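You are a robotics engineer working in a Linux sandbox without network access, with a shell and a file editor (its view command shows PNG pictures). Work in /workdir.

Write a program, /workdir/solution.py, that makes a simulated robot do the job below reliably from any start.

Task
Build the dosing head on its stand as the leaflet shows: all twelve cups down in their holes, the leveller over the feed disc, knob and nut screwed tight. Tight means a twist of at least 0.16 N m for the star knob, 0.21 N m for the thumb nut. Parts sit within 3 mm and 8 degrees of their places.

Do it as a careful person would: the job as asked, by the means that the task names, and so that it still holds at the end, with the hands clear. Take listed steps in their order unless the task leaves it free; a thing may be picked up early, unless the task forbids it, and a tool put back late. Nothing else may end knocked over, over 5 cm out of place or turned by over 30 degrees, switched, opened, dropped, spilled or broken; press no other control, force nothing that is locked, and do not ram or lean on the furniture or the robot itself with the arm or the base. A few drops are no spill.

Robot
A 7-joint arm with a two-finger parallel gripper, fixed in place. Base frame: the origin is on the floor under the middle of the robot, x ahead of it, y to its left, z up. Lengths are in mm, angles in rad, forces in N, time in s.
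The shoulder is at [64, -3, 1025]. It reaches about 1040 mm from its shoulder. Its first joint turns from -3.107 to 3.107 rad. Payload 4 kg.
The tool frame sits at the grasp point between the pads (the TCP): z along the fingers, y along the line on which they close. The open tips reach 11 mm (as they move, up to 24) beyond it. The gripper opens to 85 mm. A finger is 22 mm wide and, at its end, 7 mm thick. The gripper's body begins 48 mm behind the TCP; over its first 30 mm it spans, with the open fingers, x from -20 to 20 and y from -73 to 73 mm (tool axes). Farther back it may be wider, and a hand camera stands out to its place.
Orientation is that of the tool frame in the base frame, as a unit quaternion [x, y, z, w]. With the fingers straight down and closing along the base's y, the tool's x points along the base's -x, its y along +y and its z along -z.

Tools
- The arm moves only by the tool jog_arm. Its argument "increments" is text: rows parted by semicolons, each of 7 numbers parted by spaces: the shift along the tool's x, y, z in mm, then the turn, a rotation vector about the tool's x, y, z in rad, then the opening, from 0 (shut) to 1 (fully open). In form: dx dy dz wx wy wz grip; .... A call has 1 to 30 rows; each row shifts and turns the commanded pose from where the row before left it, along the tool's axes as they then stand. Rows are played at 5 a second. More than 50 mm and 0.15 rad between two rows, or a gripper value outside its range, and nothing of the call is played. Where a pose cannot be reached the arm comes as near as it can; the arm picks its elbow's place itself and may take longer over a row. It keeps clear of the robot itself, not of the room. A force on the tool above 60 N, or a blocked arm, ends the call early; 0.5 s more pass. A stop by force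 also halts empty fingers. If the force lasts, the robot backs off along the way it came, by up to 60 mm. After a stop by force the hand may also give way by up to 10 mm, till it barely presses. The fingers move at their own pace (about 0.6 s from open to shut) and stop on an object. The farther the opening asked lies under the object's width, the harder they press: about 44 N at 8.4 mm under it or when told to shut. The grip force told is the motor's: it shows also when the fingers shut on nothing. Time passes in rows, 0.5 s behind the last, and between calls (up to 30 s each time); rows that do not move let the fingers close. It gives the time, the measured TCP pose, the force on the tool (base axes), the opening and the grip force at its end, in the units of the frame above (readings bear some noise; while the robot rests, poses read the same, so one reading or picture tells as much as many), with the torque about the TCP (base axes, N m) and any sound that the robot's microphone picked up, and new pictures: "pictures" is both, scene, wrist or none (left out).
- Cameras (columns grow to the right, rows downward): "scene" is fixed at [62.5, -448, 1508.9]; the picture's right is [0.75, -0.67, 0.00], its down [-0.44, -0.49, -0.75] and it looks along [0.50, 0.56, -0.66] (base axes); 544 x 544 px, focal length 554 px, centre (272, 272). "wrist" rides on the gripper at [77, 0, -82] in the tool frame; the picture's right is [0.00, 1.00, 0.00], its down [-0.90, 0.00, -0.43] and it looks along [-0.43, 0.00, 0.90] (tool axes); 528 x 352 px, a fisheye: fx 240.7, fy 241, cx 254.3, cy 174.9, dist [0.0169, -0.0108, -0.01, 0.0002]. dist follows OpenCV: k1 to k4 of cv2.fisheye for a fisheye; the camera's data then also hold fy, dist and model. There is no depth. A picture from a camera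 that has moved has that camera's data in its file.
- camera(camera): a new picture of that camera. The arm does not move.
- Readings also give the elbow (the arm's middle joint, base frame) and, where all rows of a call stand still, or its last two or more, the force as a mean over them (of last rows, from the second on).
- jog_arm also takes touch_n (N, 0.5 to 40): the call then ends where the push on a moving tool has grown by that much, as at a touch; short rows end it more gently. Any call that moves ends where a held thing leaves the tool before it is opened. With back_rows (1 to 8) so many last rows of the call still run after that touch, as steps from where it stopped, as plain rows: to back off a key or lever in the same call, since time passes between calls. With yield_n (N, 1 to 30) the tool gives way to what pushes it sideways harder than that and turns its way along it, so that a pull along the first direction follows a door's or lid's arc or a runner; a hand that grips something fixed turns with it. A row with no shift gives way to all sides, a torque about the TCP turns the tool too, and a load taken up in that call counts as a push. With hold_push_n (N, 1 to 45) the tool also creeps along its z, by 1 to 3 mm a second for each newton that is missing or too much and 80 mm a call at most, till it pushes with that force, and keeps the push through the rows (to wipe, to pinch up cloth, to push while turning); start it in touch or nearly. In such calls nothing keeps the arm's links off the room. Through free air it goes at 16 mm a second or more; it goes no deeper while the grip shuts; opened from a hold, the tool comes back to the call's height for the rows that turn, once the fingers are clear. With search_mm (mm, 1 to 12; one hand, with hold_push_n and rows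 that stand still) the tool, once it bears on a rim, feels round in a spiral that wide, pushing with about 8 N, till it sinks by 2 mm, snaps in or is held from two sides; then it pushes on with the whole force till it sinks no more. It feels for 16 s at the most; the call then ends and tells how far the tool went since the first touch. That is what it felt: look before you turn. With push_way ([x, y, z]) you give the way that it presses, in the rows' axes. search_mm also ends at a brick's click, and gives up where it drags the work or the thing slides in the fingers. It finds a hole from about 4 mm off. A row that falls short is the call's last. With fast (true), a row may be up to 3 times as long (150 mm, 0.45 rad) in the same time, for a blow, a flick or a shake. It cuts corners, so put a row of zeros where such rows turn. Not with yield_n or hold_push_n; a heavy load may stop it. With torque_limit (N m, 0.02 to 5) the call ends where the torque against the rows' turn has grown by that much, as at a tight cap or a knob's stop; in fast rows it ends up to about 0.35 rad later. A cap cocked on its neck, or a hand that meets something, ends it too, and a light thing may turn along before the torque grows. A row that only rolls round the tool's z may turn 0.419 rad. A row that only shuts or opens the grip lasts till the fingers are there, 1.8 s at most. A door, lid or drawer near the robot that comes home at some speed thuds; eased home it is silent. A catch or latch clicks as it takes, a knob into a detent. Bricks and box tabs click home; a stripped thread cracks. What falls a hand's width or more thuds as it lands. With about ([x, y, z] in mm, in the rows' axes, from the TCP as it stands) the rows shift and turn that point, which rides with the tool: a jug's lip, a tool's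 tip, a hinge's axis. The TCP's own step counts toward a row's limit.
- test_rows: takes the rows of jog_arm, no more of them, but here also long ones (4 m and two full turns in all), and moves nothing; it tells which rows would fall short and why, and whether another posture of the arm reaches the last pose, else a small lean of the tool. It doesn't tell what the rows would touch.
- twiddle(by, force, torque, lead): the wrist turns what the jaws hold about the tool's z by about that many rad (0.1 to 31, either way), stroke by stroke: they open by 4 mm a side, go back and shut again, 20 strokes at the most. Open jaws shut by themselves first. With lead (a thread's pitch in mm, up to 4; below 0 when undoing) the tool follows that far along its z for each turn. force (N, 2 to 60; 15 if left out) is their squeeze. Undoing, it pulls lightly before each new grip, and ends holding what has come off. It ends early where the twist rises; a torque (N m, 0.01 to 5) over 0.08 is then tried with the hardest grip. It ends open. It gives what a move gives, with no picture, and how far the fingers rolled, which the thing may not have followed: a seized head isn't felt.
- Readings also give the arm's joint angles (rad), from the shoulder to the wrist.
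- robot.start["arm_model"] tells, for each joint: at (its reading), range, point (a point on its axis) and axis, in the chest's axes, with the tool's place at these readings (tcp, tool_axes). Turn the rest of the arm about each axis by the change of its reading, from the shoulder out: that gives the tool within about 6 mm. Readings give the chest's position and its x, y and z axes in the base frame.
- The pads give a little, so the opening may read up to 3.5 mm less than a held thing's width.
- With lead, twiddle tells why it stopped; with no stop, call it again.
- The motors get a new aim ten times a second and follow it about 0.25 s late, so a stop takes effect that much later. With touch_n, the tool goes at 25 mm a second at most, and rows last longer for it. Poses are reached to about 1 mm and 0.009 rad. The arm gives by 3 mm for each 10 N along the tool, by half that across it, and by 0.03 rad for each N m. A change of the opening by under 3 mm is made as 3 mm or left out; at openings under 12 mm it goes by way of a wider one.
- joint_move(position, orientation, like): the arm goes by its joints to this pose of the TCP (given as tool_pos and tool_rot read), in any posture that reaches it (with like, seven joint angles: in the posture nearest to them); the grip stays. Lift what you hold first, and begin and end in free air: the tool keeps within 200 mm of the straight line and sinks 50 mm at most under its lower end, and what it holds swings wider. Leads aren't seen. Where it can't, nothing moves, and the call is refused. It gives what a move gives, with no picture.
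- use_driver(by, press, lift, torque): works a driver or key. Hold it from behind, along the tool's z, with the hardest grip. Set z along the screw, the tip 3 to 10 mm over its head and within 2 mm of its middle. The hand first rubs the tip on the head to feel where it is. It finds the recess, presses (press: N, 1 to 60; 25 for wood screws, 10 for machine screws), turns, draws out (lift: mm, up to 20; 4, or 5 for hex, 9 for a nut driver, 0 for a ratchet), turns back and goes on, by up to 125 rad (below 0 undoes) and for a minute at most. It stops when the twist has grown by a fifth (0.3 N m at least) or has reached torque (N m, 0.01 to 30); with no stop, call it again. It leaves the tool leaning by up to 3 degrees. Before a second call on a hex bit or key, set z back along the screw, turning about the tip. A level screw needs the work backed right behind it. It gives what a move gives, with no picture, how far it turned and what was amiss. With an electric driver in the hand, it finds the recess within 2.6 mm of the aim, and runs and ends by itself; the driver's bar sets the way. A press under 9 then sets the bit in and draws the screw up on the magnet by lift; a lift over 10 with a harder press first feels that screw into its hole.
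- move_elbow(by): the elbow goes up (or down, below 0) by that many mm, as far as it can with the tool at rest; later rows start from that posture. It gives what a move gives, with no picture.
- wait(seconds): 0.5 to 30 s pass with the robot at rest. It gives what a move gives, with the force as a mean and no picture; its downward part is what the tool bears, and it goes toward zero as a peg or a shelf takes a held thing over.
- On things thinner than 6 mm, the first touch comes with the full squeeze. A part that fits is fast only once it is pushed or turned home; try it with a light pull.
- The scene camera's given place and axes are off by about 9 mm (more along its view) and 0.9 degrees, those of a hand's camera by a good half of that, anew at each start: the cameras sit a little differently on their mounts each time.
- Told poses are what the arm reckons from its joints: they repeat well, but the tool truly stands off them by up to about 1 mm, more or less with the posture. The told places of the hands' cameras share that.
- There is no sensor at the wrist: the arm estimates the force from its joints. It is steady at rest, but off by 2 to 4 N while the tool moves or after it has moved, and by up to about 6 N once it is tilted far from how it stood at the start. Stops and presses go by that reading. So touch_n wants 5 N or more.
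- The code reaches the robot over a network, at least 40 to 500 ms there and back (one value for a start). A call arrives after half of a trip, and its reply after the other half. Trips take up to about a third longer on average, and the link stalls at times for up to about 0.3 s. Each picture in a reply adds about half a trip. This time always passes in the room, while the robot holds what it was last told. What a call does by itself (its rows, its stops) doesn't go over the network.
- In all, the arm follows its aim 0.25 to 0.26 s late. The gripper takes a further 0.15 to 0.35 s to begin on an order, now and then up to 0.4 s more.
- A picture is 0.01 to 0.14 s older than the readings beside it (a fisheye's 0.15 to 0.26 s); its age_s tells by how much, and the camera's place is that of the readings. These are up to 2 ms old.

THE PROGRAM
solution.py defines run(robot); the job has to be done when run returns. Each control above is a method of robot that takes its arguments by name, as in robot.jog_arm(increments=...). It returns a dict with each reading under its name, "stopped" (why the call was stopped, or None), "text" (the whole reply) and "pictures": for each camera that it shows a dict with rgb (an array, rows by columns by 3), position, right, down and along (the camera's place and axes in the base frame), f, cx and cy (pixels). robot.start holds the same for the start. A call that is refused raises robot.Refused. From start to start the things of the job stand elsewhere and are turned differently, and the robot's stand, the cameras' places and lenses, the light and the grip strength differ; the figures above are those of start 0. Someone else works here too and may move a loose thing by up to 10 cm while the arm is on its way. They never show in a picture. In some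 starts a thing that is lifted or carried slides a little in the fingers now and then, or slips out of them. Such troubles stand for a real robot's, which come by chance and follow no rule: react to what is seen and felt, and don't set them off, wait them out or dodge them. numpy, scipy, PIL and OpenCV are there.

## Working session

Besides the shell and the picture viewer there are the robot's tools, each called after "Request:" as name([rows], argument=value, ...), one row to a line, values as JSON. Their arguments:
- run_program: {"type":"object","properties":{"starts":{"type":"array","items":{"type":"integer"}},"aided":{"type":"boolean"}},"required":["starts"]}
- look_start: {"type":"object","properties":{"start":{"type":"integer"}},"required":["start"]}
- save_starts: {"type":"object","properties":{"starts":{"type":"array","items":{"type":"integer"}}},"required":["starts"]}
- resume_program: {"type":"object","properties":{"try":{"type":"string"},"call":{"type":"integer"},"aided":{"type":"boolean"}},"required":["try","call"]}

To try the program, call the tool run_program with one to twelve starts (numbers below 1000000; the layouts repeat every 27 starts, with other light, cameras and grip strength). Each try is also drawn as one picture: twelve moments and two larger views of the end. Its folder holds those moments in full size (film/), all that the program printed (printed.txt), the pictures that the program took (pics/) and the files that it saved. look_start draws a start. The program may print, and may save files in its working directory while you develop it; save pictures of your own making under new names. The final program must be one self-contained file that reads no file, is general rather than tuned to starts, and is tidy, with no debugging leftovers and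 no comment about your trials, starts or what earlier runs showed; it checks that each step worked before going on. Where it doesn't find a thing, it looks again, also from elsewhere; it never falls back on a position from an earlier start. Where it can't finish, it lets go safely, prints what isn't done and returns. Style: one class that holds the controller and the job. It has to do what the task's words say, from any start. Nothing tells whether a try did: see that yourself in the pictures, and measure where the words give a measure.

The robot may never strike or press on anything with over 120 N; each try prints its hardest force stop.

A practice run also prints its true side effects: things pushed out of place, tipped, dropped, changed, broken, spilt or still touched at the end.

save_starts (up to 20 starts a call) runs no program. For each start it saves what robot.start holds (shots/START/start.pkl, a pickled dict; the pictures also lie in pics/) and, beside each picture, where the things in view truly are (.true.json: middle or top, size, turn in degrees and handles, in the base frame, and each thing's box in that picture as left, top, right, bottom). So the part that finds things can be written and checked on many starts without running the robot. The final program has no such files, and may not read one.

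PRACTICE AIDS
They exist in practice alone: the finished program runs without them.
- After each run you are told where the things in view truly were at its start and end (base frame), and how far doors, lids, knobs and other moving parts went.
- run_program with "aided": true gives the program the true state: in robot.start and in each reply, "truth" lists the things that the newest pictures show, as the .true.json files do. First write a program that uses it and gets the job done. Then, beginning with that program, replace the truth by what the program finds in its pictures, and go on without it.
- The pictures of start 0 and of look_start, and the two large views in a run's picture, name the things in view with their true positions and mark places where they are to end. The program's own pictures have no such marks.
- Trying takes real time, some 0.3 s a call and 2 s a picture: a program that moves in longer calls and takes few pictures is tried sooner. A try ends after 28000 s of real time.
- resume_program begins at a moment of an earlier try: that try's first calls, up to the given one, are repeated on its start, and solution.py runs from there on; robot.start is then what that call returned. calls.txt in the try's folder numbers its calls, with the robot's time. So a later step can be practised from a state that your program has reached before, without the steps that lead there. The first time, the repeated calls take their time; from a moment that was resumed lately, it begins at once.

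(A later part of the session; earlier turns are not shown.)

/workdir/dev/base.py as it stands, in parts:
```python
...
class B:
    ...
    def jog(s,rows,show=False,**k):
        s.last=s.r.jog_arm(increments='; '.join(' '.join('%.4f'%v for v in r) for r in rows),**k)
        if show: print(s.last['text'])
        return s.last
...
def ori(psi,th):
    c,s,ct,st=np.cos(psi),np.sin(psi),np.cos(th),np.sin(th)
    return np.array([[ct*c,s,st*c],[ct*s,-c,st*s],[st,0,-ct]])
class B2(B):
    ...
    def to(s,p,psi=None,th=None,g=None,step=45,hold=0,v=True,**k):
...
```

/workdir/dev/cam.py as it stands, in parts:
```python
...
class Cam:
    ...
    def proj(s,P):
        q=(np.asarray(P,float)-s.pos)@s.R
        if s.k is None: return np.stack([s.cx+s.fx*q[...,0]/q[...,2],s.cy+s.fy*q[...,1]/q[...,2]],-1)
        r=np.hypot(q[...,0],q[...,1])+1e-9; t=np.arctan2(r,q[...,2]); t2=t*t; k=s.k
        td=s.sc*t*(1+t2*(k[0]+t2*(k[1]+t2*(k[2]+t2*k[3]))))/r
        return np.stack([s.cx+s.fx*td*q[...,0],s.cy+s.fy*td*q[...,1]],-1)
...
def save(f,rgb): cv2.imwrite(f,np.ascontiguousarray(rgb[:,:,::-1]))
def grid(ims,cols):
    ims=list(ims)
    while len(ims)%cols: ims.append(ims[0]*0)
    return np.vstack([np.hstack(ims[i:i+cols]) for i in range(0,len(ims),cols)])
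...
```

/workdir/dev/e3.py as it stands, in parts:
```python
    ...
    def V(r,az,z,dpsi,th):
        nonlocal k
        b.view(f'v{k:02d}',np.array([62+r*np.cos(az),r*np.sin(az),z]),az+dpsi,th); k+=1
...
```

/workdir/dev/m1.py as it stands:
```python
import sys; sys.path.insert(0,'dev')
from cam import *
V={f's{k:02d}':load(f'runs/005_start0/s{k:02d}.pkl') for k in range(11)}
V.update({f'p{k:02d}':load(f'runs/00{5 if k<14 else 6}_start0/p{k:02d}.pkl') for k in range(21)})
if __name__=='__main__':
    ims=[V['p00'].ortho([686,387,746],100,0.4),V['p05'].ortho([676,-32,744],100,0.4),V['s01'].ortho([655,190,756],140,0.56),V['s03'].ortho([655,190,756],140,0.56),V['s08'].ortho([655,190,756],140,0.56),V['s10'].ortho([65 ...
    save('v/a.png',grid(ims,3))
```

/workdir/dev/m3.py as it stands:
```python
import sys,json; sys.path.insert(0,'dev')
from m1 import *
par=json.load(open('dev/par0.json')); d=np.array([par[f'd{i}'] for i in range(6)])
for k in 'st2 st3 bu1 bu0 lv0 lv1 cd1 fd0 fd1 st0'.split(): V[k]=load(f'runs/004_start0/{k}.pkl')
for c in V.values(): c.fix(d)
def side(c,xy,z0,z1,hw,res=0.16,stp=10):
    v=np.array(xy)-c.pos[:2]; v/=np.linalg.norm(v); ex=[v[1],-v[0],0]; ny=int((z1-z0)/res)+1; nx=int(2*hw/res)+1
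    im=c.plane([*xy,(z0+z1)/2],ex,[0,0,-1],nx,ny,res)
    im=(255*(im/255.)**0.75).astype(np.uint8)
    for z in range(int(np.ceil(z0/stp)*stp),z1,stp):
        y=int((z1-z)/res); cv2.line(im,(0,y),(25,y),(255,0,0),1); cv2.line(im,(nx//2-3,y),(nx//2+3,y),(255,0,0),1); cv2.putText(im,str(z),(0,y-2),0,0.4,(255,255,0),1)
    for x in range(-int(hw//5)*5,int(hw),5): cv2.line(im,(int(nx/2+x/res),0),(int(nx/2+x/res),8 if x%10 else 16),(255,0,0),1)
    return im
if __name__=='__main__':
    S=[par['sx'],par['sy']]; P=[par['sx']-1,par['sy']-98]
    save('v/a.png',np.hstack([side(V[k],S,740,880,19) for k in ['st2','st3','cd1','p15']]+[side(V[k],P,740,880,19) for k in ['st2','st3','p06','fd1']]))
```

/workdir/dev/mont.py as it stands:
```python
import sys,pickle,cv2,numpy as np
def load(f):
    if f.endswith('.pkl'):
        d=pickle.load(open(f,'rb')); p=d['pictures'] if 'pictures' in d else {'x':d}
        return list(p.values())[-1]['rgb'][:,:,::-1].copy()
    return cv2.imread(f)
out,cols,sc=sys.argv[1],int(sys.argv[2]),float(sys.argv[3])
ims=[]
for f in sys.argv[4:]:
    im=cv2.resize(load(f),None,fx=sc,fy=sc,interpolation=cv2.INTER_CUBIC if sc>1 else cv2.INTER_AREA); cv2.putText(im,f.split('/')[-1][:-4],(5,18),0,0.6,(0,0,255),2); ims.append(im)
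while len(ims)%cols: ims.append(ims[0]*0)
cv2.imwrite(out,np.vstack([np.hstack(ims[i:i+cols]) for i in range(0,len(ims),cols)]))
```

```bash
cd /workdir; cat > /tmp/a.py <<'E'
import sys; sys.path.insert(0,'dev')
from m3 import *
C=np.array([533,-105,750.]); ims=[]
import glob
for k,c in V.items():
    uv=c.proj(C); dist=np.linalg.norm(c.pos-C)
    if dist<260 and 40<uv[0]<490 and 20<uv[1]<240:
        print(k,c.pos.round(),dist.round()); P=C+np.array([[x,y,z] for x in(-45,45) for y in (-45,45) for z in (0,)]); 
        u=c.proj(P); m=uv; h=52*240/dist; sc=225/h
        im=cv2.warpAffine(c.rgb,np.array([[sc,0,225-m[0]*sc],[0,sc,225-m[1]*sc]]),(450,450),flags=cv2.INTER_CUBIC); cv2.putText(im,k,(5,20),0,.6,(255,0,0),2); ims.append(im)
save('v/a.png',grid(ims[:9],3))
E
python3 /tmp/a.py; cat dev/m7.py | head -40; grep -i level runs/007_start0/printed.txt | head -3
```

```text
p09 [ 532. -133.  896.] 149.0
p10 [502. -92. 876.] 130.0
p11 [562. -62. 875.] 136.0
p13 [463.  29. 877.] 198.0
p17 [470.  38. 896.] 214.0
lv0 [508. -98. 959.] 211.0
lv1 [405. -97. 911.] 206.0
import sys,json; sys.path.insert(0,'dev')
from m3 import *
def tri(obs):
    A=np.zeros((3,3));b=np.zeros(3)
    for c,uv in obs:
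        r=c.ray(np.array(uv,float)); M=np.eye(3)-np.outer(r,r); A+=M;b+=M@c.pos
    return np.linalg.solve(A,b)
l0=load('runs/004_start0/leaf0.pkl',d=d); sc=load('shots/0/start.pkl','scene')
P=[tri([(l0,np.array(a)/1.8),(sc,b)]) for a,b in [((603,62),(302,221)),((197,130),(467,306)),((648,400),(349,94)),((192,413),(540,159))]]
print(np.round(P),np.linalg.norm(P[0]-P[1]),np.linalg.norm(P[0]-P[2]))
```

View /workdir/v/a.png

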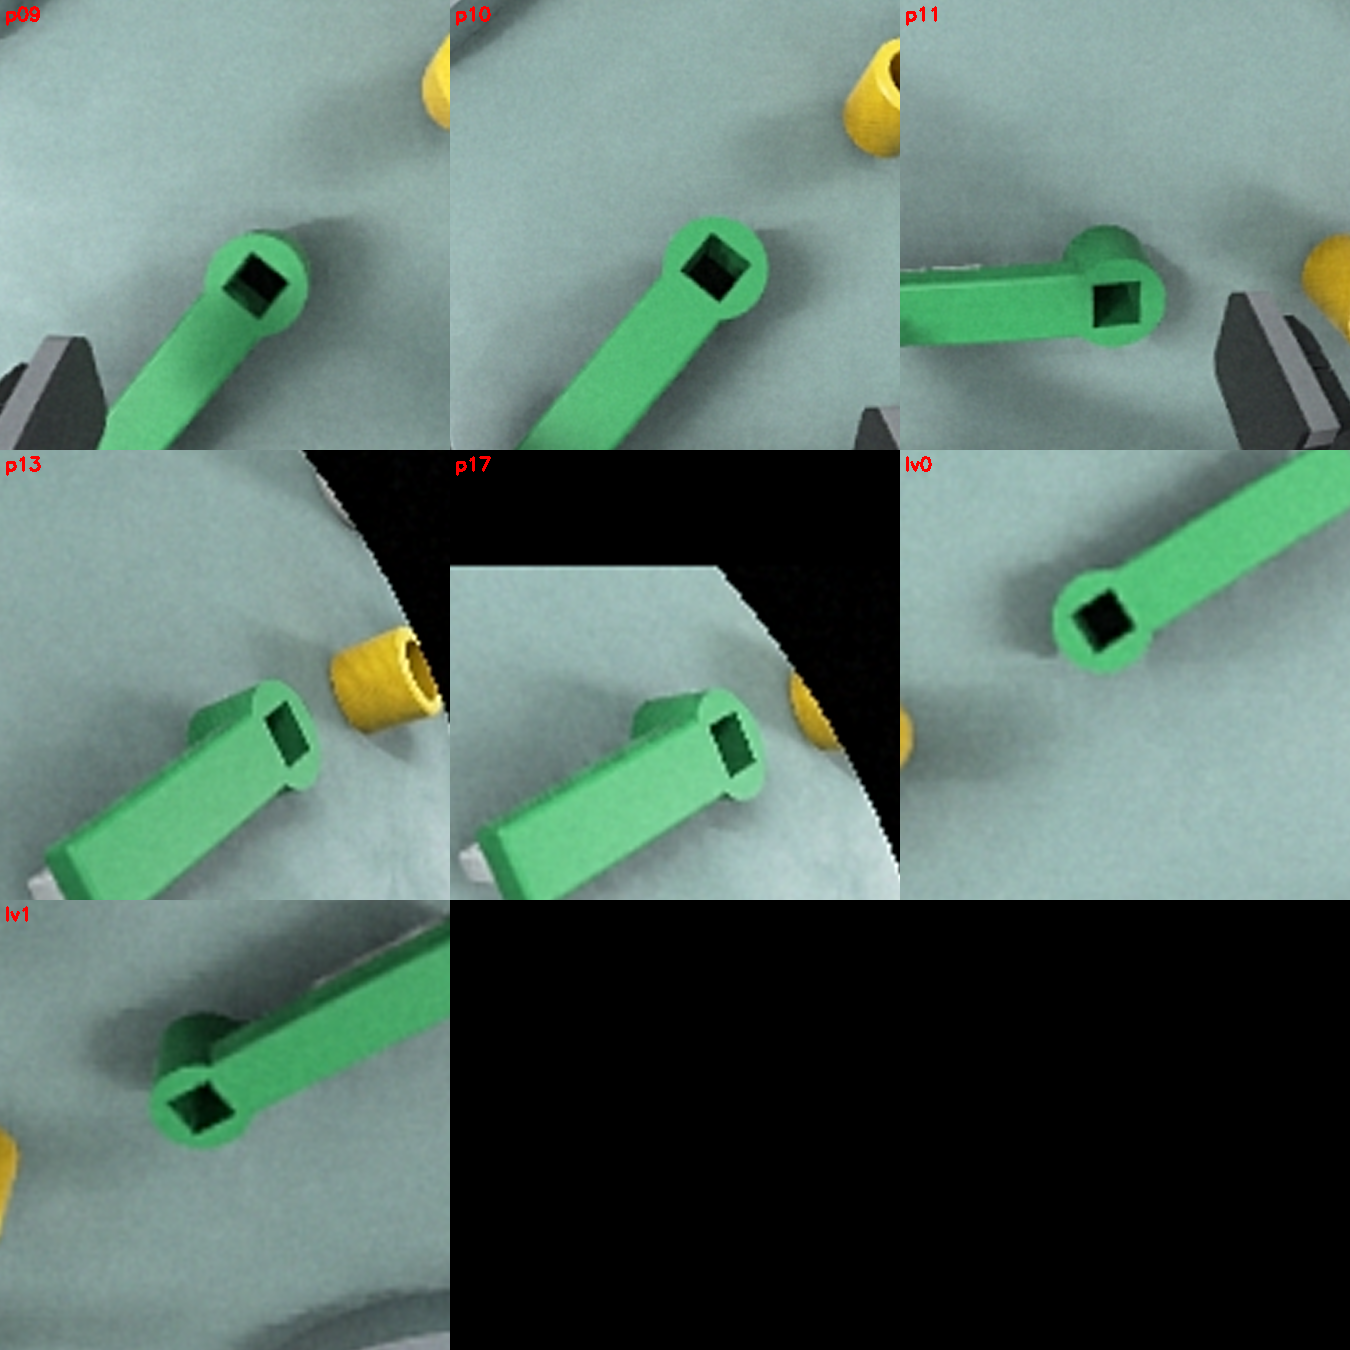

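```bash
cd /workdir; cat > dev/base3.py <<'E'
def tip(w): return 24-57*(1-np.sqrt(1-((w/2-6)/57)**2))
class B3(B2):
    def G(s,G,psi,th,w,m=6,**k):
        R=ori(psi,th); return s.to(np.array(G,float)-R@np.array([-8*np.sin(th),0,tip(w)-m]),psi,th,v=False,**k)
    def snap(s,name):
        s.jog([[0]*6+[s.g]]*2,pictures='wrist'); pickle.dump(s.last,open(name+'.pkl','wb'))
    def st(s,tag):
        L=s.last; print(tag,'p',L['tool_pos'],'F',L.get('mean force',L['ft_force']),'w',L['grip_width'],L['grasp_force'],'J6',L['joint angles'][5],'t',L['clock'],L['stopped'],[l for l in L['text'].split('\n') if 'sound' in l or 'felt' in l or 'search' in l])
    def grip(s,w):
        s.g=max(0,min(1,w/85.1)); s.jog([[0]*6+[s.g]]*2)
    def pick(s,name,xy,zg,psi,th,w,lift=135,m=6):
        s.G([*xy,zg+lift],psi,th,w,m,g=min(1,(w+16)/85.1)); s.G([*xy,zg+30],psi,th,w,m); s.snap(name+'_a'); s.G([*xy,zg],psi,th,w,m,touch_n=10); s.G([*xy,zg],psi,th,w,m); s.st(name+' down')
        s.grip(0); s.st(name+' grip'); s.snap(name+'_b'); s.G([*xy,zg+lift],psi,th,w,m); s.snap(name+'_c'); s.st(name+' up')
    def push(s,**k):
        way=s.R.T@np.array([0,0,-1.]); s.jog([[0]*6+[s.g]]*k.pop('n',3),push_way=[round(float(v),4) for v in way],**k)
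S=np.array([664.6,209.85]); PO=np.array([665.5,112.])
E
cat > dev/e4.py <<'E'
def run(robot):
    b=B3(robot)
    b.to([420,150,960],0.3,0.3,v=False)
    b.pick('bush',(459,93),752,-0.6,0.45,32)
    b.G([*S,885],-0.6,0.45,32); b.snap('bush_d'); b.G([*S,870],-0.6,0.45,32); b.snap('bush_e')
    b.G([*S,765],-0.6,0.45,32,touch_n=8); b.st('in'); print(b.last['text']); b.snap('bush_f')
    b.grip(44); b.G([*S,890],-0.6,0.45,32); b.snap('bush_g')
    # cup disc: vertex at 22 deg -> 30
    b.G([600,300,900],0.3,0.25,31)
    b.pick('cd',(686,387),760,0.4,0.25,31)
    p=0.4+np.radians(8-60)
    b.G([*S,895],p,0.25,31); b.snap('cd_d'); b.G([*S,878],p,0.25,31); b.snap('cd_e')
    b.G([*S,789],p,0.25,31,touch_n=8); b.st('in'); b.snap('cd_f')
E
cat dev/base.py dev/base3.py dev/e4.py > solution.py
```

```text
(no output)
```

Request:
run_program(starts=[0], aided=true)

```text
start 0: the program ran to its end; ended at 56 s after 35 calls; force stops 0; side effects: doser disc is still touched; picture: runs/008_start0/film.png
truly, at the start (base frame, mm): thrust bush middle [459.0, 93.0, 748.0], turned 13.0 degrees; cup disc middle [686.0, 387.0, 753.0], turned 22.0 degrees; wide cup middle [429.0, 151.0, 754.0], turned 83.0 degrees; wide cup middle [448.0, 378.0, 754.0], turned -81.0 degrees; wide cup middle [545.0, 397.0, 754.0], turned -6.0 degrees; wide cup middle [401.0, 312.0, 754.0], turned 8.0 degrees; wide cup middle [563.0, 585.0, 754.0], turned 171.0 degrees; wide cup middle [521.0, 662.0, 754.0], turned 146.0 degrees; dose spacer middle [439.0, 466.0, 746.0], turned -22.0 degrees; feed disc middle [676.0, -32.0, 752.0], turned -110.0 degrees; narrow cup middle [530.0, 317.0, 763.0], turned -65.0 degrees; narrow cup middle [541.0, 91.0, 763.0], turned -105.0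 degrees; narrow cup middle [570.0, -261.0, 763.0], turned -167.0 degrees; narrow cup middle [619.0, -196.0, 763.0], turned -84.0 degrees; narrow cup middle [800.0, -170.0, 763.0], turned 66.0 degrees; narrow cup middle [430.0, -112.0, 763.0], turned 152.0 degrees
truly, at the end (base frame, mm): cup disc middle [665.0, 210.0, 787.0], turned -30.0 degrees; wide cup middle [429.0, 151.0, 754.0], turned 83.0 degrees; wide cup middle [448.0, 378.0, 754.0], turned -81.0 degrees; wide cup middle [545.0, 397.0, 754.0], turned -6.0 degrees; wide cup middle [401.0, 312.0, 754.0], turned 8.0 degrees; wide cup middle [563.0, 585.0, 754.0], turned 171.0 degrees; wide cup middle [521.0, 662.0, 754.0], turned 146.0 degrees; dose spacer middle [439.0, 466.0, 746.0], turned -22.0 degrees; feed disc middle [676.0, -32.0, 752.0], turned -110.0 degrees; narrow cup middle [530.0, 317.0, 763.0], turned -65.0 degrees; narrow cup middle [541.0, 91.0, 763.0], turned -105.0 degrees; narrow cup middle [570.0, -261.0, 763.0], turned -167.0 degrees; narrow cup middle [619.0, -196.0, 763.0], turned -84.0 degrees; narrow cup middle [800.0, -170.0, 763.0], turned 66.0 degrees; narrow cup middle [430.0, -112.0, 763.0], turned 152.0 degrees; post sleeve middle [548.0, -169.0, 753.0], turned 44.0 degrees
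bush down p [455.8, 95.5, 770.0] F [0.4, -0.4, -1.2] w 48.1 0.0 J6 0.028 t 12.3 None []
bush grip p [455.6, 95.5, 769.8] F [0.41, -0.53, -1.01] w 31.4 43.9 J6 0.028 t 13.6 None []
bush up p [455.1, 95.6, 903.7] F [0.12, 0.42, -2.1] w 31.4 44.1 J6 0.473 t 16.8 None []
in p [660.9, 212.2, 787.7] F [-0.5, -1.1, 0.5] w 31.4 43.8 J6 0.637 t 26.6 stopped in row 3: the force on the tool changed by as much as was asked; the commanded pose now lies on the row's line, as far along as the tool got []
clock: 26.6
tool_pos: [660.9, 212.2, 787.7]
tool_rot: [0.932, -0.286, 0.211, 0.063]
ft_force: [-0.5, -1.1, 0.5]
torque: [0.33, 0.0, 0.31]
grip_width: 31.4
grasp_force: 43.8
joint angles: [0.831, 0.977, 0.574, 1.405, -0.115, 0.637, -1.044]
elbow: [300.8, 255.1, 1256.9]
joints allow a turn about the tool's z of: [2.618, -4.887]
chest position: [-0.1, -0.0, 1024.8]
chest axes: [[1.0, 0.0, 0.0], [0.0, 1.0, 0.0], [0.0, 0.0, 1.0]]
stopped in row 3: the force on the tool changed by as much as was asked; the commanded pose now lies on the row's line, as far along as the tool got
cd down p [684.1, 386.7, 777.6] F [-0.4, 0.2, -0.6] w 46.6 0.0 J6 0.869 t 40.9 None []
cd grip p [684.0, 386.6, 777.4] F [-0.26, 0.11, -0.39] w 31.4 43.0 J6 0.869 t 42.3 None []
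cd up p [684.1, 386.2, 912.9] F [1.57, 0.94, -1.24] w 31.4 44.2 J6 1.175 t 45.4 None []
in p [662.9, 210.7, 811.4] F [2.4, -2.9, 1.5] w 31.4 43.7 J6 0.829 t 55.2 stopped in row 2: the force on the tool changed by as much as was asked; the commanded pose now lies on the row's line, as far along as the tool got []
```

```bash
cd /workdir; python3 dev/mont.py v/a.png 3 0.95 runs/008_start0/bush_?.pkl runs/008_start0/cd_[abdef].pkl; cat runs/008_start0/calls.txt | cut -c1-150 | tail -8
```

```text
28 44.4 s jog_arm
29 45.4 s jog_arm
30 47.8 s jog_arm
31 48.8 s jog_arm
32 49.8 s jog_arm
33 50.7 s jog_arm
34 55.2 s jog_arm
35 56.2 s jog_arm
```

View /workdir/v/a.png

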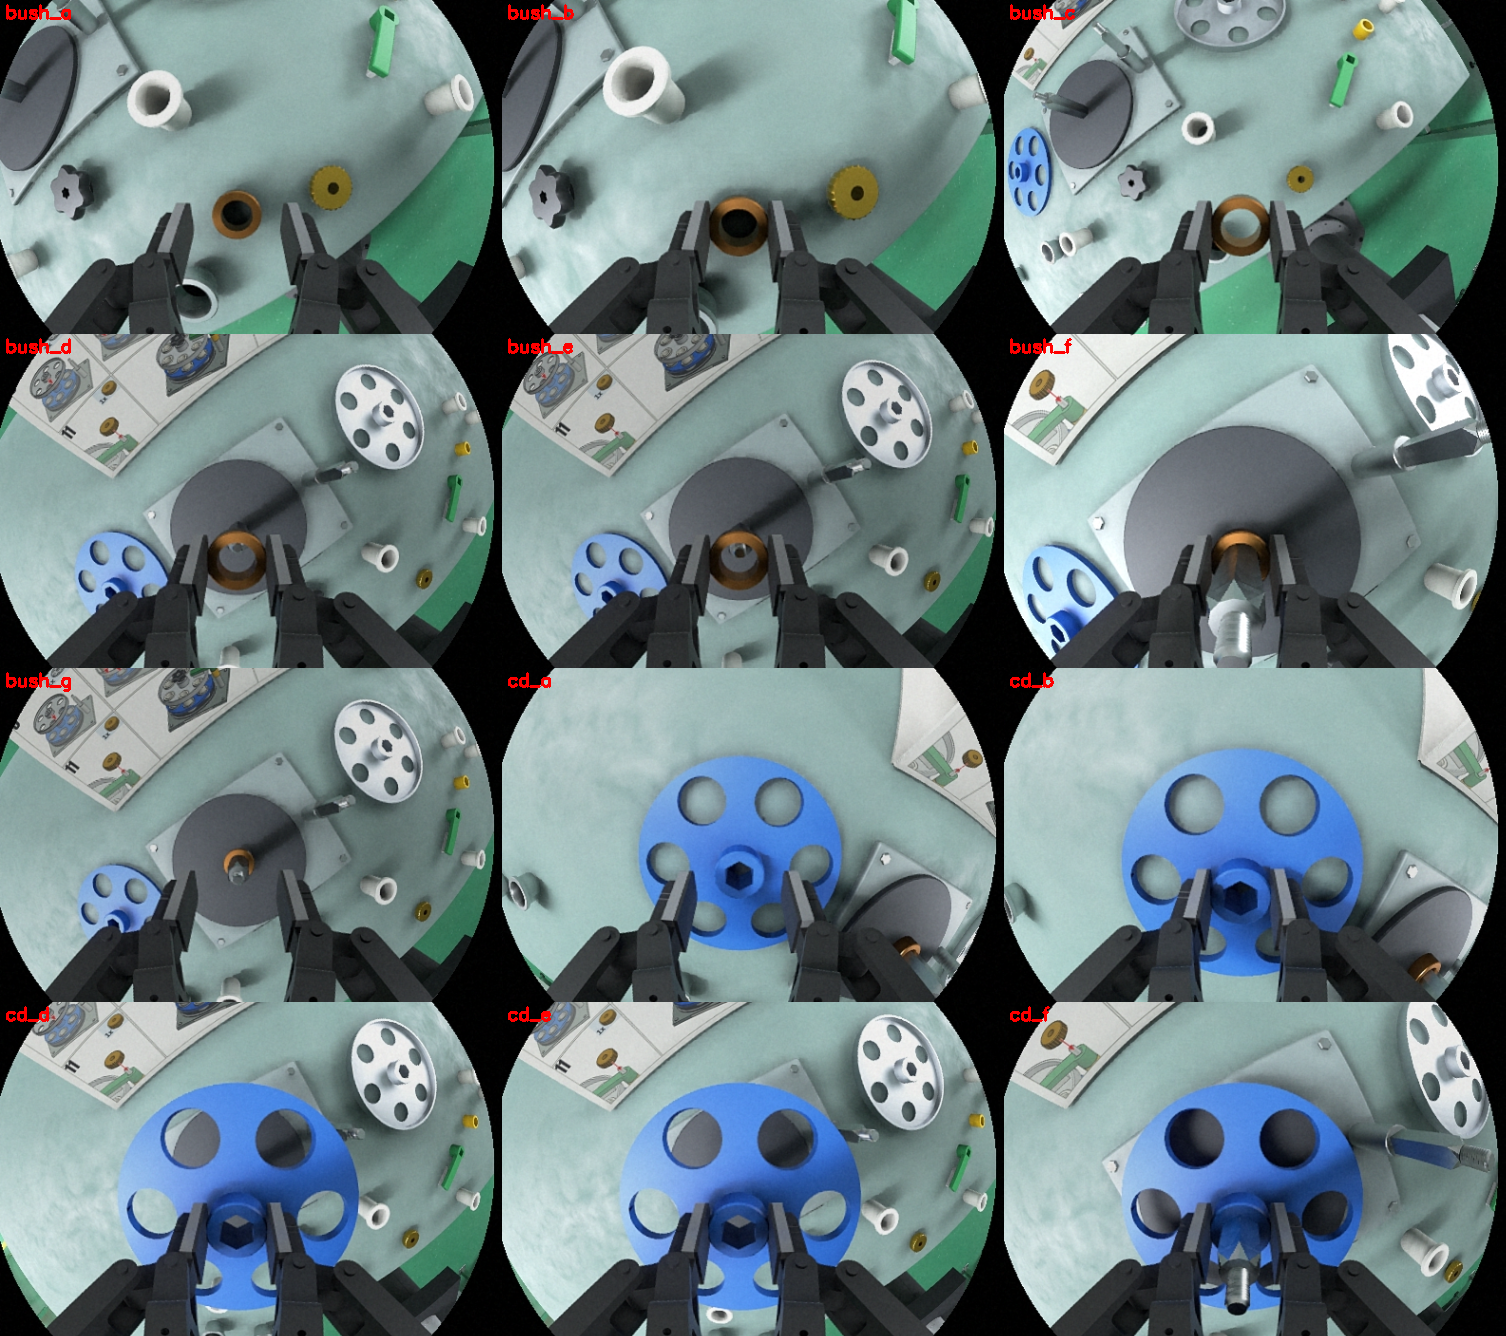

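```bash
cd /workdir; cat > dev/e4.py <<'E'
def run(robot):
    b=B3(robot)
    p=0.4+np.radians(8-60)
    b.G([*S,792.4],p,0.25,31); b.st('seat'); b.grip(43); b.G([*S,890],p,0.25,31); b.snap('cd_g')
    cups=[((429,151),0,0.0,0.0),((448,378),60,1.0,0.0),((545,397),120,2.0,0.0),((401,312),300,3.0,0.0),((563,585),180,2.0,0.35),((521,662),240,3.5,0.45)]
    for i,(xy,a,off,th) in enumerate(cups):
        a=np.radians(a); az=np.arctan2(xy[1],xy[0]-62)
        b.pick(f'w{i}',xy,766,az,th,38)
        H=S+52*np.array([np.cos(a),np.sin(a)]); T=H+off*np.array([.6,.8]); psi=[0,1.05,-1.05,-1.05,0,1.05][i]
        b.G([*T,900],psi,th,38); b.G([*T,825],psi,th,38); b.snap(f'w{i}_d')
        z=789+5*th
        b.G([*T,z],psi,th,38,touch_n=6); b.st('in')
        if b.last['stopped']:
            b.snap(f'w{i}_e'); b.push(hold_push_n=8,search_mm=5); print(b.last['text'].split('\n')[-1]); b.st('search'); b.snap(f'w{i}_f')
        b.grip(46); b.snap(f'w{i}_g'); b.to(b.p+[0,0,115],v=False); b.snap(f'w{i}_h')
E
cat dev/base.py dev/base3.py dev/e4.py > solution.py
```

```text
(no output)
```

Request:
resume_program(try="runs/008_start0", call=35, aided=true)

```text
start 0: the program ran to its end; ended at 244 s after 115 calls; force stops 0; side effects: none; picture: runs/009_start0/film.png
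truly, at the start (base frame, mm): thrust bush middle [459.0, 93.0, 748.0], turned 13.0 degrees; cup disc middle [686.0, 387.0, 753.0], turned 22.0 degrees; wide cup middle [429.0, 151.0, 754.0], turned 83.0 degrees; wide cup middle [448.0, 378.0, 754.0], turned -81.0 degrees; wide cup middle [545.0, 397.0, 754.0], turned -6.0 degrees; wide cup middle [401.0, 312.0, 754.0], turned 8.0 degrees; wide cup middle [563.0, 585.0, 754.0], turned 171.0 degrees; wide cup middle [521.0, 662.0, 754.0], turned 146.0 degrees; dose spacer middle [439.0, 466.0, 746.0], turned -22.0 degrees; feed disc middle [676.0, -32.0, 752.0], turned -110.0 degrees; narrow cup middle [530.0, 317.0, 763.0], turned -65.0 degrees; narrow cup middle [541.0, 91.0, 763.0], turned -105.0 degrees; narrow cup middle [570.0, -261.0, 763.0], turned -167.0 degrees; narrow cup middle [619.0, -196.0, 763.0], turned -84.0 degrees; narrow cup middle [800.0, -170.0, 763.0], turned 66.0 degrees; narrow cup middle [430.0, -112.0, 763.0], turned 152.0 degrees
truly, at the end (base frame, mm): cup disc middle [665.0, 210.0, 787.0], turned -30.0 degrees; wide cup middle [718.0, 211.0, 773.0], turned 61.0 degrees; wide cup middle [691.0, 256.0, 773.0], turned -63.0 degrees; wide cup middle [639.0, 254.0, 773.0], turned -105.0 degrees; wide cup middle [692.0, 165.0, 773.0], turned -93.0 degrees; wide cup middle [613.0, 210.0, 773.0], turned 127.0 degrees; wide cup middle [653.0, 173.0, 796.0], turned 152.0 degrees; dose spacer middle [439.0, 466.0, 746.0], turned -22.0 degrees; feed disc middle [676.0, -32.0, 752.0], turned -110.0 degrees; narrow cup middle [530.0, 317.0, 763.0], turned -65.0 degrees; narrow cup middle [541.0, 91.0, 763.0], turned -105.0 degrees; narrow cup middle [570.0, -261.0, 763.0], turned -167.0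 degrees; narrow cup middle [619.0, -196.0, 763.0], turned -84.0 degrees; narrow cup middle [800.0, -170.0, 763.0], turned 66.0 degrees; narrow cup middle [430.0, -112.0, 763.0], turned 152.0 degrees; post sleeve middle [548.0, -169.0, 753.0], turned 44.0 degrees
9] F [0.05, -1.07, -0.2] w 36.3 44.5 J6 1.037 t 118.5 None []
w2 up p [545.3, 396.3, 917.5] F [0.41, -0.13, -1.52] w 36.3 43.5 J6 1.344 t 123.2 None []
in p [640.4, 256.7, 823.8] F [0.1, -0.1, 0.6] w 36.3 44.3 J6 1.19 t 130.3 stopped in row 1: the force on the tool changed by as much as was asked; the commanded pose now lies on the row's line, as far along as the tool got []
stopped in row 3: it sank and bears again, or is held from two sides; the commanded pose is now the measured one
search p [639.6, 253.0, 805.1] F [-1.75, 0.47, 5.67] w 36.3 43.7 J6 1.157 t 137.6 stopped in row 3: it sank and bears again, or is held from two sides; the commanded pose is now the measured one []
w3 down p [401.6, 311.6, 783.1] F [-0.2, 1.5, 0.4] w 53.6 0.1 J6 0.644 t 151.5 None []
w3 grip p [401.1, 312.0, 783.0] F [1.35, 0.68, 0.54] w 37.7 43.6 J6 0.642 t 152.9 None []
w3 up p [401.4, 311.7, 917.1] F [-0.56, -0.39, 2.36] w 37.7 43.4 J6 1.005 t 156.2 None []
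in p [692.0, 167.4, 824.8] F [0.2, -0.1, 2.0] w 37.7 43.9 J6 1.248 t 163.6 stopped in row 1: the force on the tool changed by as much as was asked; the commanded pose now lies on the row's line, as far along as the tool got []
stopped in row 3: it sank and bears again, or is held from two sides; the commanded pose is now the measured one
search p [690.2, 164.4, 805.0] F [-0.53, -0.29, 5.84] w 37.7 43.8 J6 1.201 t 170.8 stopped in row 3: it sank and bears again, or is held from two sides; the commanded pose is now the measured one []
w4 down p [561.1, 583.3, 782.5] F [-0.3, 1.6, 0.7] w 53.6 0.1 J6 0.773 t 185.2 None []
w4 grip p [561.1, 583.1, 782.4] F [-0.31, 1.59, 0.72] w 38.1 43.7 J6 0.771 t 186.8 None []
w4 up p [561.7, 582.2, 918.2] F [0.14, 0.69, -0.47] w 38.1 44.0 J6 1.079 t 190.2 None []
in p [610.5, 211.1, 807.4] F [-0.6, -0.2, 0.0] w 37.7 43.6 J6 0.408 t 198.0 None []
w5 down p [519.2, 659.1, 782.4] F [0.0, -0.3, 0.6] w 54.4 0.1 J6 0.679 t 211.8 None []
w5 grip p [519.1, 659.1, 782.8] F [-0.14, -0.29, 0.64] w 38.1 44.1 J6 0.677 t 213.8 None []
w5 up p [517.8, 658.6, 917.1] F [-1.45, -0.71, 0.68] w 38.1 43.3 J6 0.956 t 217.0 None []
in p [640.4, 165.3, 825.5] F [1.6, 1.0, 1.6] w 38.1 43.6 J6 0.522 t 223.8 stopped in row 1: the force on the tool changed by as much as was asked; the commanded pose now lies on the row's line, as far along as the tool got []
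chest axes: [[1.0, 0.0, 0.0002], [0.0, 1.0, 0.0], [-0.0002, 0.0, 1.0]]
search p [650.7, 170.0, 824.4] F [1.2, 1.16, 8.15] w 38.1 43.9 J6 0.548 t 237.4 None []
```

```bash
cd /workdir; cut -c1-170 runs/009_start0/printed.txt | head -18; python3 dev/mont.py v/a.png 3 0.95 runs/009_start0/w0_[bdgh].pkl runs/009_start0/w2_[bdfh].pkl runs/009_start0/w5_[defh].pkl; python3 -c "
import pickle;print(pickle.load(open('runs/009_start0/w5_f.pkl','rb'))['text'])"; tail -12 runs/009_start0/calls.txt
```

```text
seat p [662.1, 211.4, 809.0] F [0.8, 0.2, 0.3] w 31.4 0.7 J6 0.826 t 57.7 None []
w0 down p [428.9, 151.2, 782.5] F [1.3, 0.6, -0.2] w 53.6 0.1 J6 0.506 t 69.9 None []
w0 grip p [429.1, 151.1, 782.5] F [1.02, 0.75, -0.37] w 38.1 43.7 J6 0.508 t 71.7 None []
w0 up p [429.2, 151.3, 916.7] F [-1.06, -0.65, -1.94] w 38.1 43.3 J6 0.911 t 75.6 None []
in p [716.5, 210.2, 805.0] F [0.1, 1.2, 1.2] w 38.1 43.1 J6 1.314 t 83.4 None []
w1 down p [448.2, 378.1, 782.4] F [1.1, -1.1, 1.0] w 53.6 0.0 J6 0.819 t 95.0 None []
w1 grip p [448.3, 378.0, 782.6] F [1.14, -1.06, 1.03] w 37.7 44.0 J6 0.819 t 96.9 None []
w1 up p [447.4, 377.3, 917.9] F [0.59, 0.27, -1.26] w 37.7 43.6 J6 1.133 t 100.0 None []
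in p [691.5, 256.0, 805.1] F [0.0, 0.4, 0.2] w 37.7 43.5 J6 1.281 t 106.0 None []
w2 down p [545.6, 397.7, 783.0] F [0.1, -1.1, -0.3] w 54.4 0.2 J6 1.038 t 117.0 None []
w2 grip p [545.4, 397.7, 782.9] F [0.05, -1.07, -0.2] w 36.3 44.5 J6 1.037 t 118.5 None []
w2 up p [545.3, 396.3, 917.5] F [0.41, -0.13, -1.52] w 36.3 43.5 J6 1.344 t 123.2 None []
in p [640.4, 256.7, 823.8] F [0.1, -0.1, 0.6] w 36.3 44.3 J6 1.19 t 130.3 stopped in row 1: the force on the tool changed by as much as was asked; the commanded pose now 
stopped in row 3: it sank and bears again, or is held from two sides; the commanded pose is now the measured one
search p [639.6, 253.0, 805.1] F [-1.75, 0.47, 5.67] w 36.3 43.7 J6 1.157 t 137.6 stopped in row 3: it sank and bears again, or is held from two sides; the commanded pose
w3 down p [401.6, 311.6, 783.1] F [-0.2, 1.5, 0.4] w 53.6 0.1 J6 0.644 t 151.5 None []
w3 grip p [401.1, 312.0, 783.0] F [1.35, 0.68, 0.54] w 37.7 43.6 J6 0.642 t 152.9 None []
w3 up p [401.4, 311.7, 917.1] F [-0.56, -0.39, 2.36] w 37.7 43.4 J6 1.005 t 156.2 None []
clock: 238.4
tool_pos: [650.8, 169.9, 824.4]
tool_rot: [0.839, 0.496, 0.195, -0.113]
ft_force: [-2.0, 0.2, 10.5]
mean force: [-2.04, 0.15, 10.52]
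torque: [0.36, 0.36, 0.1]
grip_width: 38.1
grasp_force: 43.1
joint angles: [-0.141, 0.841, -0.407, 1.531, -0.134, 0.546, 1.075]
elbow: [368.0, -49.9, 1307.0]
joints allow a turn about the tool's z of: [4.887, -2.967]
chest position: [-0.3, -0.0, 1024.8]
chest axes: [[1.0, 0.0, 0.0002], [0.0, 1.0, 0.0], [-0.0002, 0.0, 1.0]]
139 217.0 s jog_arm
140 220.0 s jog_arm
141 221.0 s jog_arm
142 221.9 s jog_arm
143 223.8 s jog_arm
144 224.8 s jog_arm
145 237.4 s jog_arm
146 238.4 s jog_arm
147 240.7 s jog_arm
148 241.7 s jog_arm
149 243.1 s jog_arm
150 244.1 s jog_arm
```

View /workdir/v/a.png

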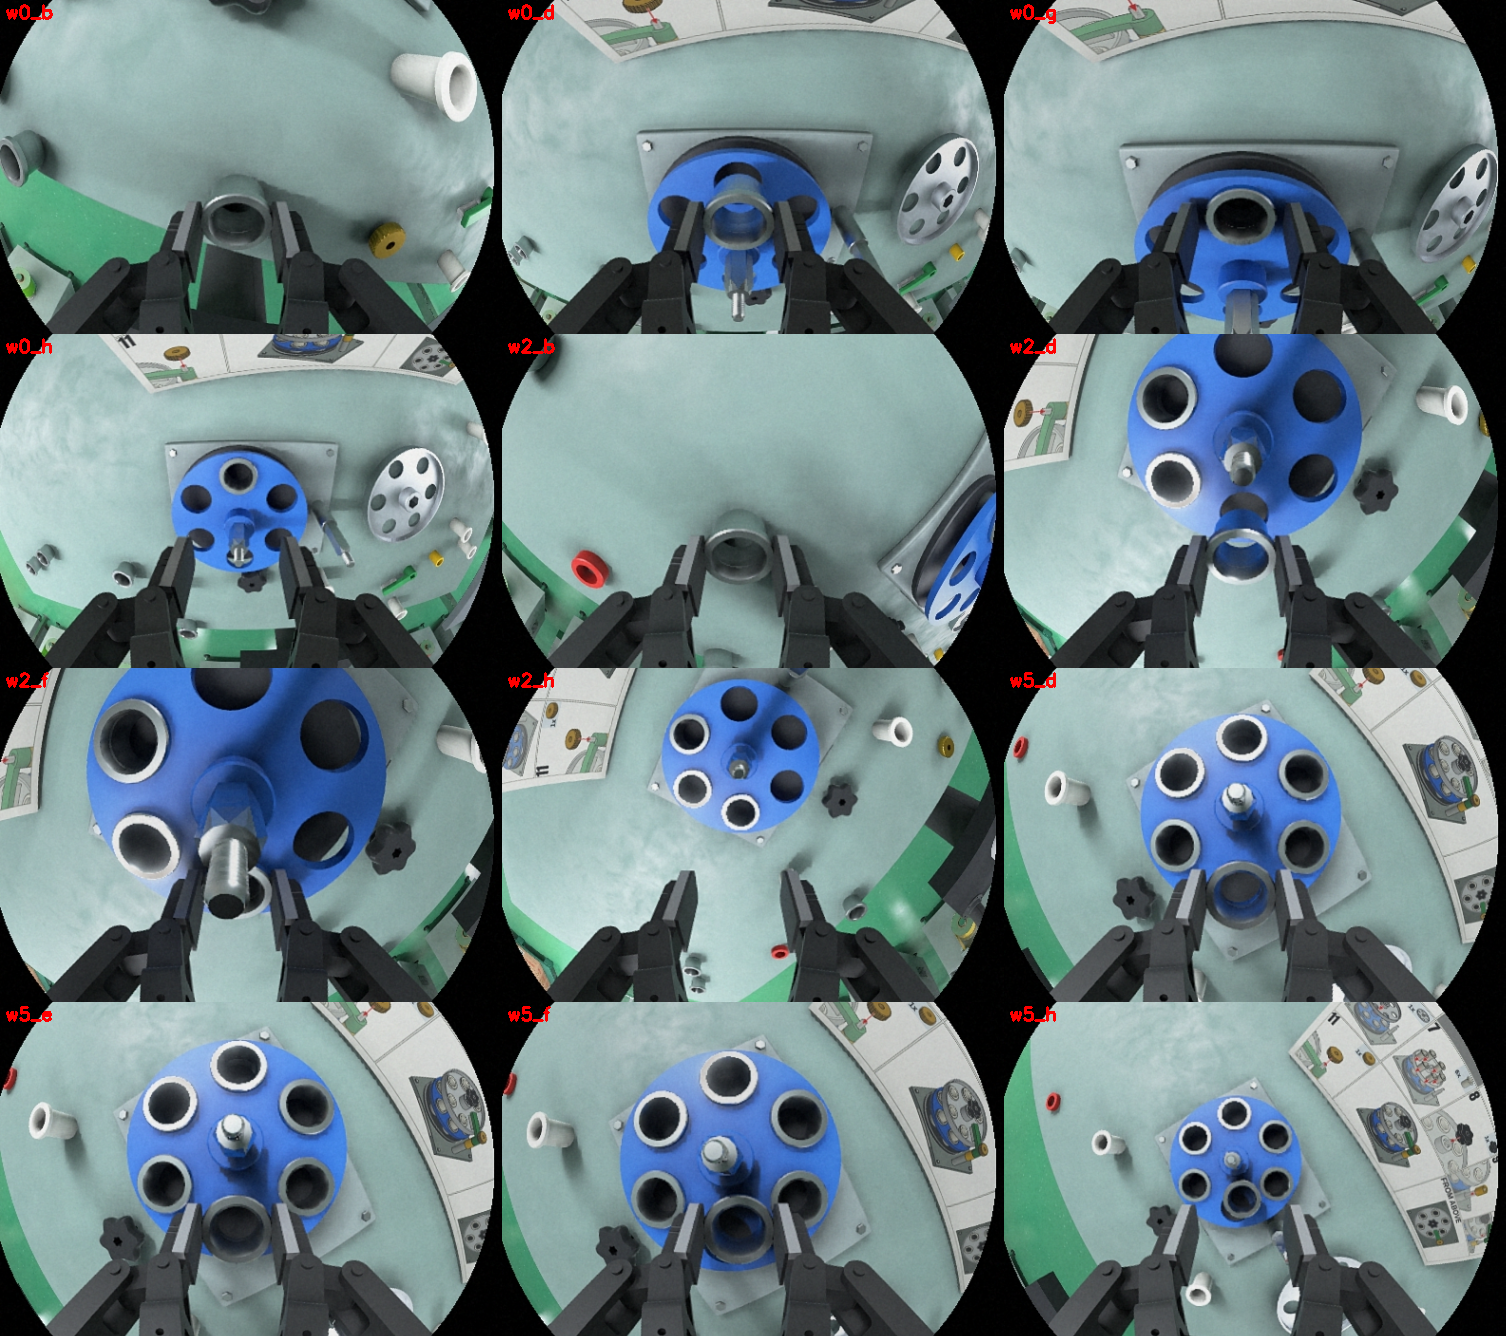

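```bash
cd /workdir; cat > dev/e4.py <<'E'
def run(robot):
    b=B3(robot); b.g=0; th=0.45; psi=1.05
    H=S+52*np.array([np.cos(4.189),np.sin(4.189)])
    b.push(hold_push_n=8,search_mm=5); print(b.last['text'].split('\n')[-3:]); b.st('search')
    b.to(b.p+[0,0,6],v=False); b.G([*H,815],psi,th,38); b.G([*H,792],psi,th,38,touch_n=6); b.st('in')
    b.grip(46); b.to(b.p+[0,0,115],v=False); b.snap('w5_h')
    b.pick('sp',(439,466),749,0.9,0.2,32,m=5)
    b.G([*S,885],0.3,0.2,32,m=5); b.snap('sp_d'); b.G([*S,806],0.3,0.2,32,m=5,touch_n=8); b.st('in'); b.grip(44); b.to(b.p+[0,0,90],v=False); b.snap('sp_h')
    b.pick('fd',(676,-32),758,0.,0.0,31)
    p=np.radians(20)
    b.G([*S,895],p,0.,31); b.snap('fd_d'); b.G([*S,827],p,0.,31,touch_n=8); b.st('in'); b.snap('fd_f'); b.grip(44); b.to(b.p+[0,0,90],v=False); b.snap('fd_h')
    cups=[((530,317),0,0.0,0.0),((541,91),60,1.0,0.0),((570,-261),120,2.0,0.0),((619,-196),300,3.0,0.0),((800,-170),180,1.0,0.35),((430,-112),240,0,0.)]
    for i,(xy,a,off,th) in enumerate(cups):
        a=np.radians(a); az=np.arctan2(xy[1],xy[0]-62)
        b.pick(f'n{i}',xy,785,az,th,32)
        H=S+52*np.array([np.cos(a),np.sin(a)]); T=H+off*np.array([.6,.8]); psi=[0,1.05,-1.05,-1.05,0,1.05][i]
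        b.G([*T,920],psi,th,32); b.G([*T,878],psi,th,32); b.snap(f'n{i}_d')
        z=833+5*th
        b.G([*T,z],psi,th,32,touch_n=6); b.st('in')
        if b.last['stopped']:
            b.snap(f'n{i}_e'); b.push(hold_push_n=8,search_mm=5); print(b.last['text'].split('\n')[-1]); b.st('search'); b.snap(f'n{i}_f')
        b.grip(40); b.snap(f'n{i}_g'); b.to([*b.p[:2],930],v=False); b.snap(f'n{i}_h')
E
sed -i "s/,L\['stopped'\],\[l for/,(L['stopped'] or '')[:60],[l for/; s/; s.st(name+' down')//; s/; s.st(name+' grip')//" dev/base3.py
cat dev/base.py dev/base3.py dev/e4.py > solution.py
```

```text
(no output)
```

Request:
resume_program(try="runs/009_start0", call=144, aided=true)

```text
start 0: the program ran to its end; ended at 500 s after 152 calls; force stops 2, the hardest at 93 N; side effects: none; picture: runs/010_start0/film.png
truly, at the start (base frame, mm): thrust bush middle [459.0, 93.0, 748.0], turned 13.0 degrees; cup disc middle [686.0, 387.0, 753.0], turned 22.0 degrees; wide cup middle [429.0, 151.0, 754.0], turned 83.0 degrees; wide cup middle [448.0, 378.0, 754.0], turned -81.0 degrees; wide cup middle [545.0, 397.0, 754.0], turned -6.0 degrees; wide cup middle [401.0, 312.0, 754.0], turned 8.0 degrees; wide cup middle [563.0, 585.0, 754.0], turned 171.0 degrees; wide cup middle [521.0, 662.0, 754.0], turned 146.0 degrees; dose spacer middle [439.0, 466.0, 746.0], turned -22.0 degrees; feed disc middle [676.0, -32.0, 752.0], turned -110.0 degrees; narrow cup middle [530.0, 317.0, 763.0], turned -65.0 degrees; narrow cup middle [541.0, 91.0, 763.0], turned -105.0 degrees; narrow cup middle [570.0, -261.0, 763.0], turned -167.0 degrees; narrow cup middle [619.0, -196.0, 763.0], turned -84.0 degrees; narrow cup middle [800.0, -170.0, 763.0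], turned 66.0 degrees; narrow cup middle [430.0, -112.0, 763.0], turned 152.0 degrees
truly, at the end (base frame, mm): cup disc middle [665.0, 210.0, 787.0], turned -32.0 degrees; wide cup middle [690.0, 165.0, 773.0], turned -100.0 degrees; wide cup middle [611.0, 213.0, 788.0], turned 119.0 degrees; feed disc middle [665.0, 210.0, 824.0], turned -90.0 degrees; narrow cup middle [718.0, 209.0, 799.0], turned -98.0 degrees; narrow cup middle [692.0, 255.0, 799.0], turned -51.0 degrees; narrow cup middle [640.0, 255.0, 799.0], turned 163.0 degrees; narrow cup middle [690.0, 165.0, 799.0], turned -129.0 degrees; narrow cup middle [609.0, 211.0, 831.0], turned 76.0 degrees; narrow cup middle [639.0, 164.0, 799.0], turned -128.0 degrees; post sleeve middle [548.0, -169.0, 753.0], turned 44.0 degrees; leaf leveller middle [505.0, -86.0, 750.0], turned -57.0 degrees; star knob middle [542.0, 193.0, 751.0], turned -51.0 degrees; thumb nut middle [437.0, 30.0, 748.0], turned 172.0 degrees; dosing head leaflet middle [926.0, 111.0, 873.0], turned -82.0 degrees
ank and bears again, or is held from t []
in p [629.2, 164.2, 796.5] F [0.3, 0.0, 0.6] w 0.0 35.2 J6 0.25 t 238.2 stopped in row 1: the force on the tool changed by as much a []
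sp up p [437.1, 464.8, 902.0] F [0.22, -0.72, 1.03] w 30.3 44.1 J6 0.887 t 255.3  []
in p [663.5, 209.6, 824.7] F [-1.2, 0.9, 2.1] w 30.3 44.2 J6 0.782 t 262.4  []
fd up p [675.9, -32.4, 910.1] F [0.01, -1.41, -1.89] w 31.8 43.6 J6 1.293 t 277.8  []
in p [665.1, 210.1, 847.8] F [-0.7, 0.8, 2.3] w 31.8 43.5 J6 1.227 t 283.9  []
n0 up p [529.0, 315.8, 936.6] F [-0.36, 0.24, -0.24] w 31.4 43.3 J6 1.232 t 300.2  []
in p [716.2, 210.1, 849.8] F [-0.4, -0.5, 0.3] w 31.4 43.3 J6 1.403 t 306.1  []
n1 up p [540.6, 90.6, 936.7] F [1.95, -0.27, 0.05] w 31.4 44.0 J6 1.093 t 324.2  []
in p [690.9, 256.0, 850.2] F [0.6, -0.2, 1.8] w 31.4 43.5 J6 1.379 t 332.2  []
n2 up p [570.8, -260.5, 936.8] F [1.56, 1.0, 1.14] w 31.1 43.5 J6 1.258 t 351.3  []
in p [640.3, 256.5, 878.4] F [-0.5, -1.2, 2.0] w 31.1 43.2 J6 1.279 t 357.9 stopped in row 2: the force on the tool changed by as much a []
stopped in row 3: it sank and bears again, or is held from two sides; the commanded pose is now the measured one
search p [637.8, 254.8, 840.9] F [-0.15, -1.42, 5.87] w 31.1 44.1 J6 1.185 t 366.6 stopped in row 3: it sank and bears again, or is held from t []
n3 up p [619.4, -196.3, 937.4] F [-1.06, -0.56, 0.85] w 31.4 43.9 J6 1.306 t 384.7  []
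in p [692.6, 166.4, 879.8] F [-0.4, -0.8, 1.8] w 31.4 43.6 J6 1.342 t 390.6 stopped in row 1: the force on the tool changed by as much a []
stopped in row 3: it sank and bears again, or is held from two sides; the commanded pose is now the measured one
search p [689.8, 162.4, 841.4] F [0.4, -0.68, 6.04] w 31.4 43.4 J6 1.248 t 403.3 stopped in row 3: it sank and bears again, or is held from t []
n4 up p [796.6, -169.5, 937.1] F [1.08, -0.32, 1.06] w 31.1 43.5 J6 1.066 t 420.3  []
in p [610.0, 210.6, 871.6] F [2.7, 0.3, 2.3] w 31.1 43.4 J6 0.565 t 428.1 stopped in row 1: the force on the tool changed by as much a []
stops so far: 2, the hardest at 93 N
search p [609.4, 214.9, 868.9] F [0.49, -0.88, 8.18] w 30.7 44.2 J6 0.571 t 446.3  []
n5 up p [429.1, -112.3, 937.1] F [1.72, 0.28, 0.74] w 31.1 43.5 J6 0.962 t 465.9  []
in p [639.3, 164.7, 878.8] F [1.4, -0.9, -0.8] w 31.1 44.0 J6 1.173 t 473.0 stopped in row 2: the force on the tool changed by as much a []
stops so far: 2, the hardest at 93 N
search p [638.7, 163.6, 840.4] F [0.49, -0.62, 7.12] w 31.1 44.0 J6 1.075 t 494.1  []
```

```bash
cd /workdir; cut -c1-400 runs/010_start0/printed.txt | head -6; head -12 runs/010_start0/calls.txt | tail -3;  sed -n 143,160p runs/010_start0/calls.txt; ls runs/010_start0/film; python3 dev/mont.py v/a.png 3 0.95 runs/009_start0/w5_e.pkl runs/010_start0/{w5_h,sp_d,sp_h,fd_d,fd_h,n0_d,n2_d,n4_e,n5_h}.pkl
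```

```text
['chest axes: [[1.0, 0.0, 0.0], [0.0, 1.0, -0.0001], [0.0, 0.0001, 1.0]]', 'stops so far: 1, the hardest at 60 N', 'stopped in row 3: it sank and bears again, or is held from two sides; the commanded pose is now the measured one']
search p [631.6, 160.9, 792.0] F [-1.97, 0.86, 4.67] w 0.0 35.5 J6 0.194 t 235.6 stopped in row 3: it sank and bears again, or is held from t []
in p [629.2, 164.2, 796.5] F [0.3, 0.0, 0.6] w 0.0 35.2 J6 0.25 t 238.2 stopped in row 1: the force on the tool changed by as much a []
sp up p [437.1, 464.8, 902.0] F [0.22, -0.72, 1.03] w 30.3 44.1 J6 0.887 t 255.3  []
in p [663.5, 209.6, 824.7] F [-1.2, 0.9, 2.1] w 30.3 44.2 J6 0.782 t 262.4  []
fd up p [675.9, -32.4, 910.1] F [0.01, -1.41, -1.89] w 31.8 43.6 J6 1.293 t 277.8  []
10 16.8 s jog_arm
11 18.8 s jog_arm
12 19.7 s jog_arm
143 227.2 s jog_arm
144 228.3 s jog_arm
145 235.6 s jog_arm
146 236.4 s jog_arm
147 237.3 s jog_arm
148 238.2 s jog_arm
149 240.3 s jog_arm
150 242.2 s jog_arm
151 243.2 s jog_arm
152 245.4 s jog_arm
153 246.6 s jog_arm
154 247.6 s jog_arm
155 249.3 s jog_arm
156 250.1 s jog_arm
157 252.0 s jog_arm
158 253.0 s jog_arm
159 254.3 s jog_arm
160 255.3 s jog_arm
00_55s.png
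01_72s.png
02_97s.png
03_114s.png
04_138s.png
05_164s.png
06_212s.png
07_249s.png
08_293s.png
09_345s.png
10_446s.png
11_500s.png
```

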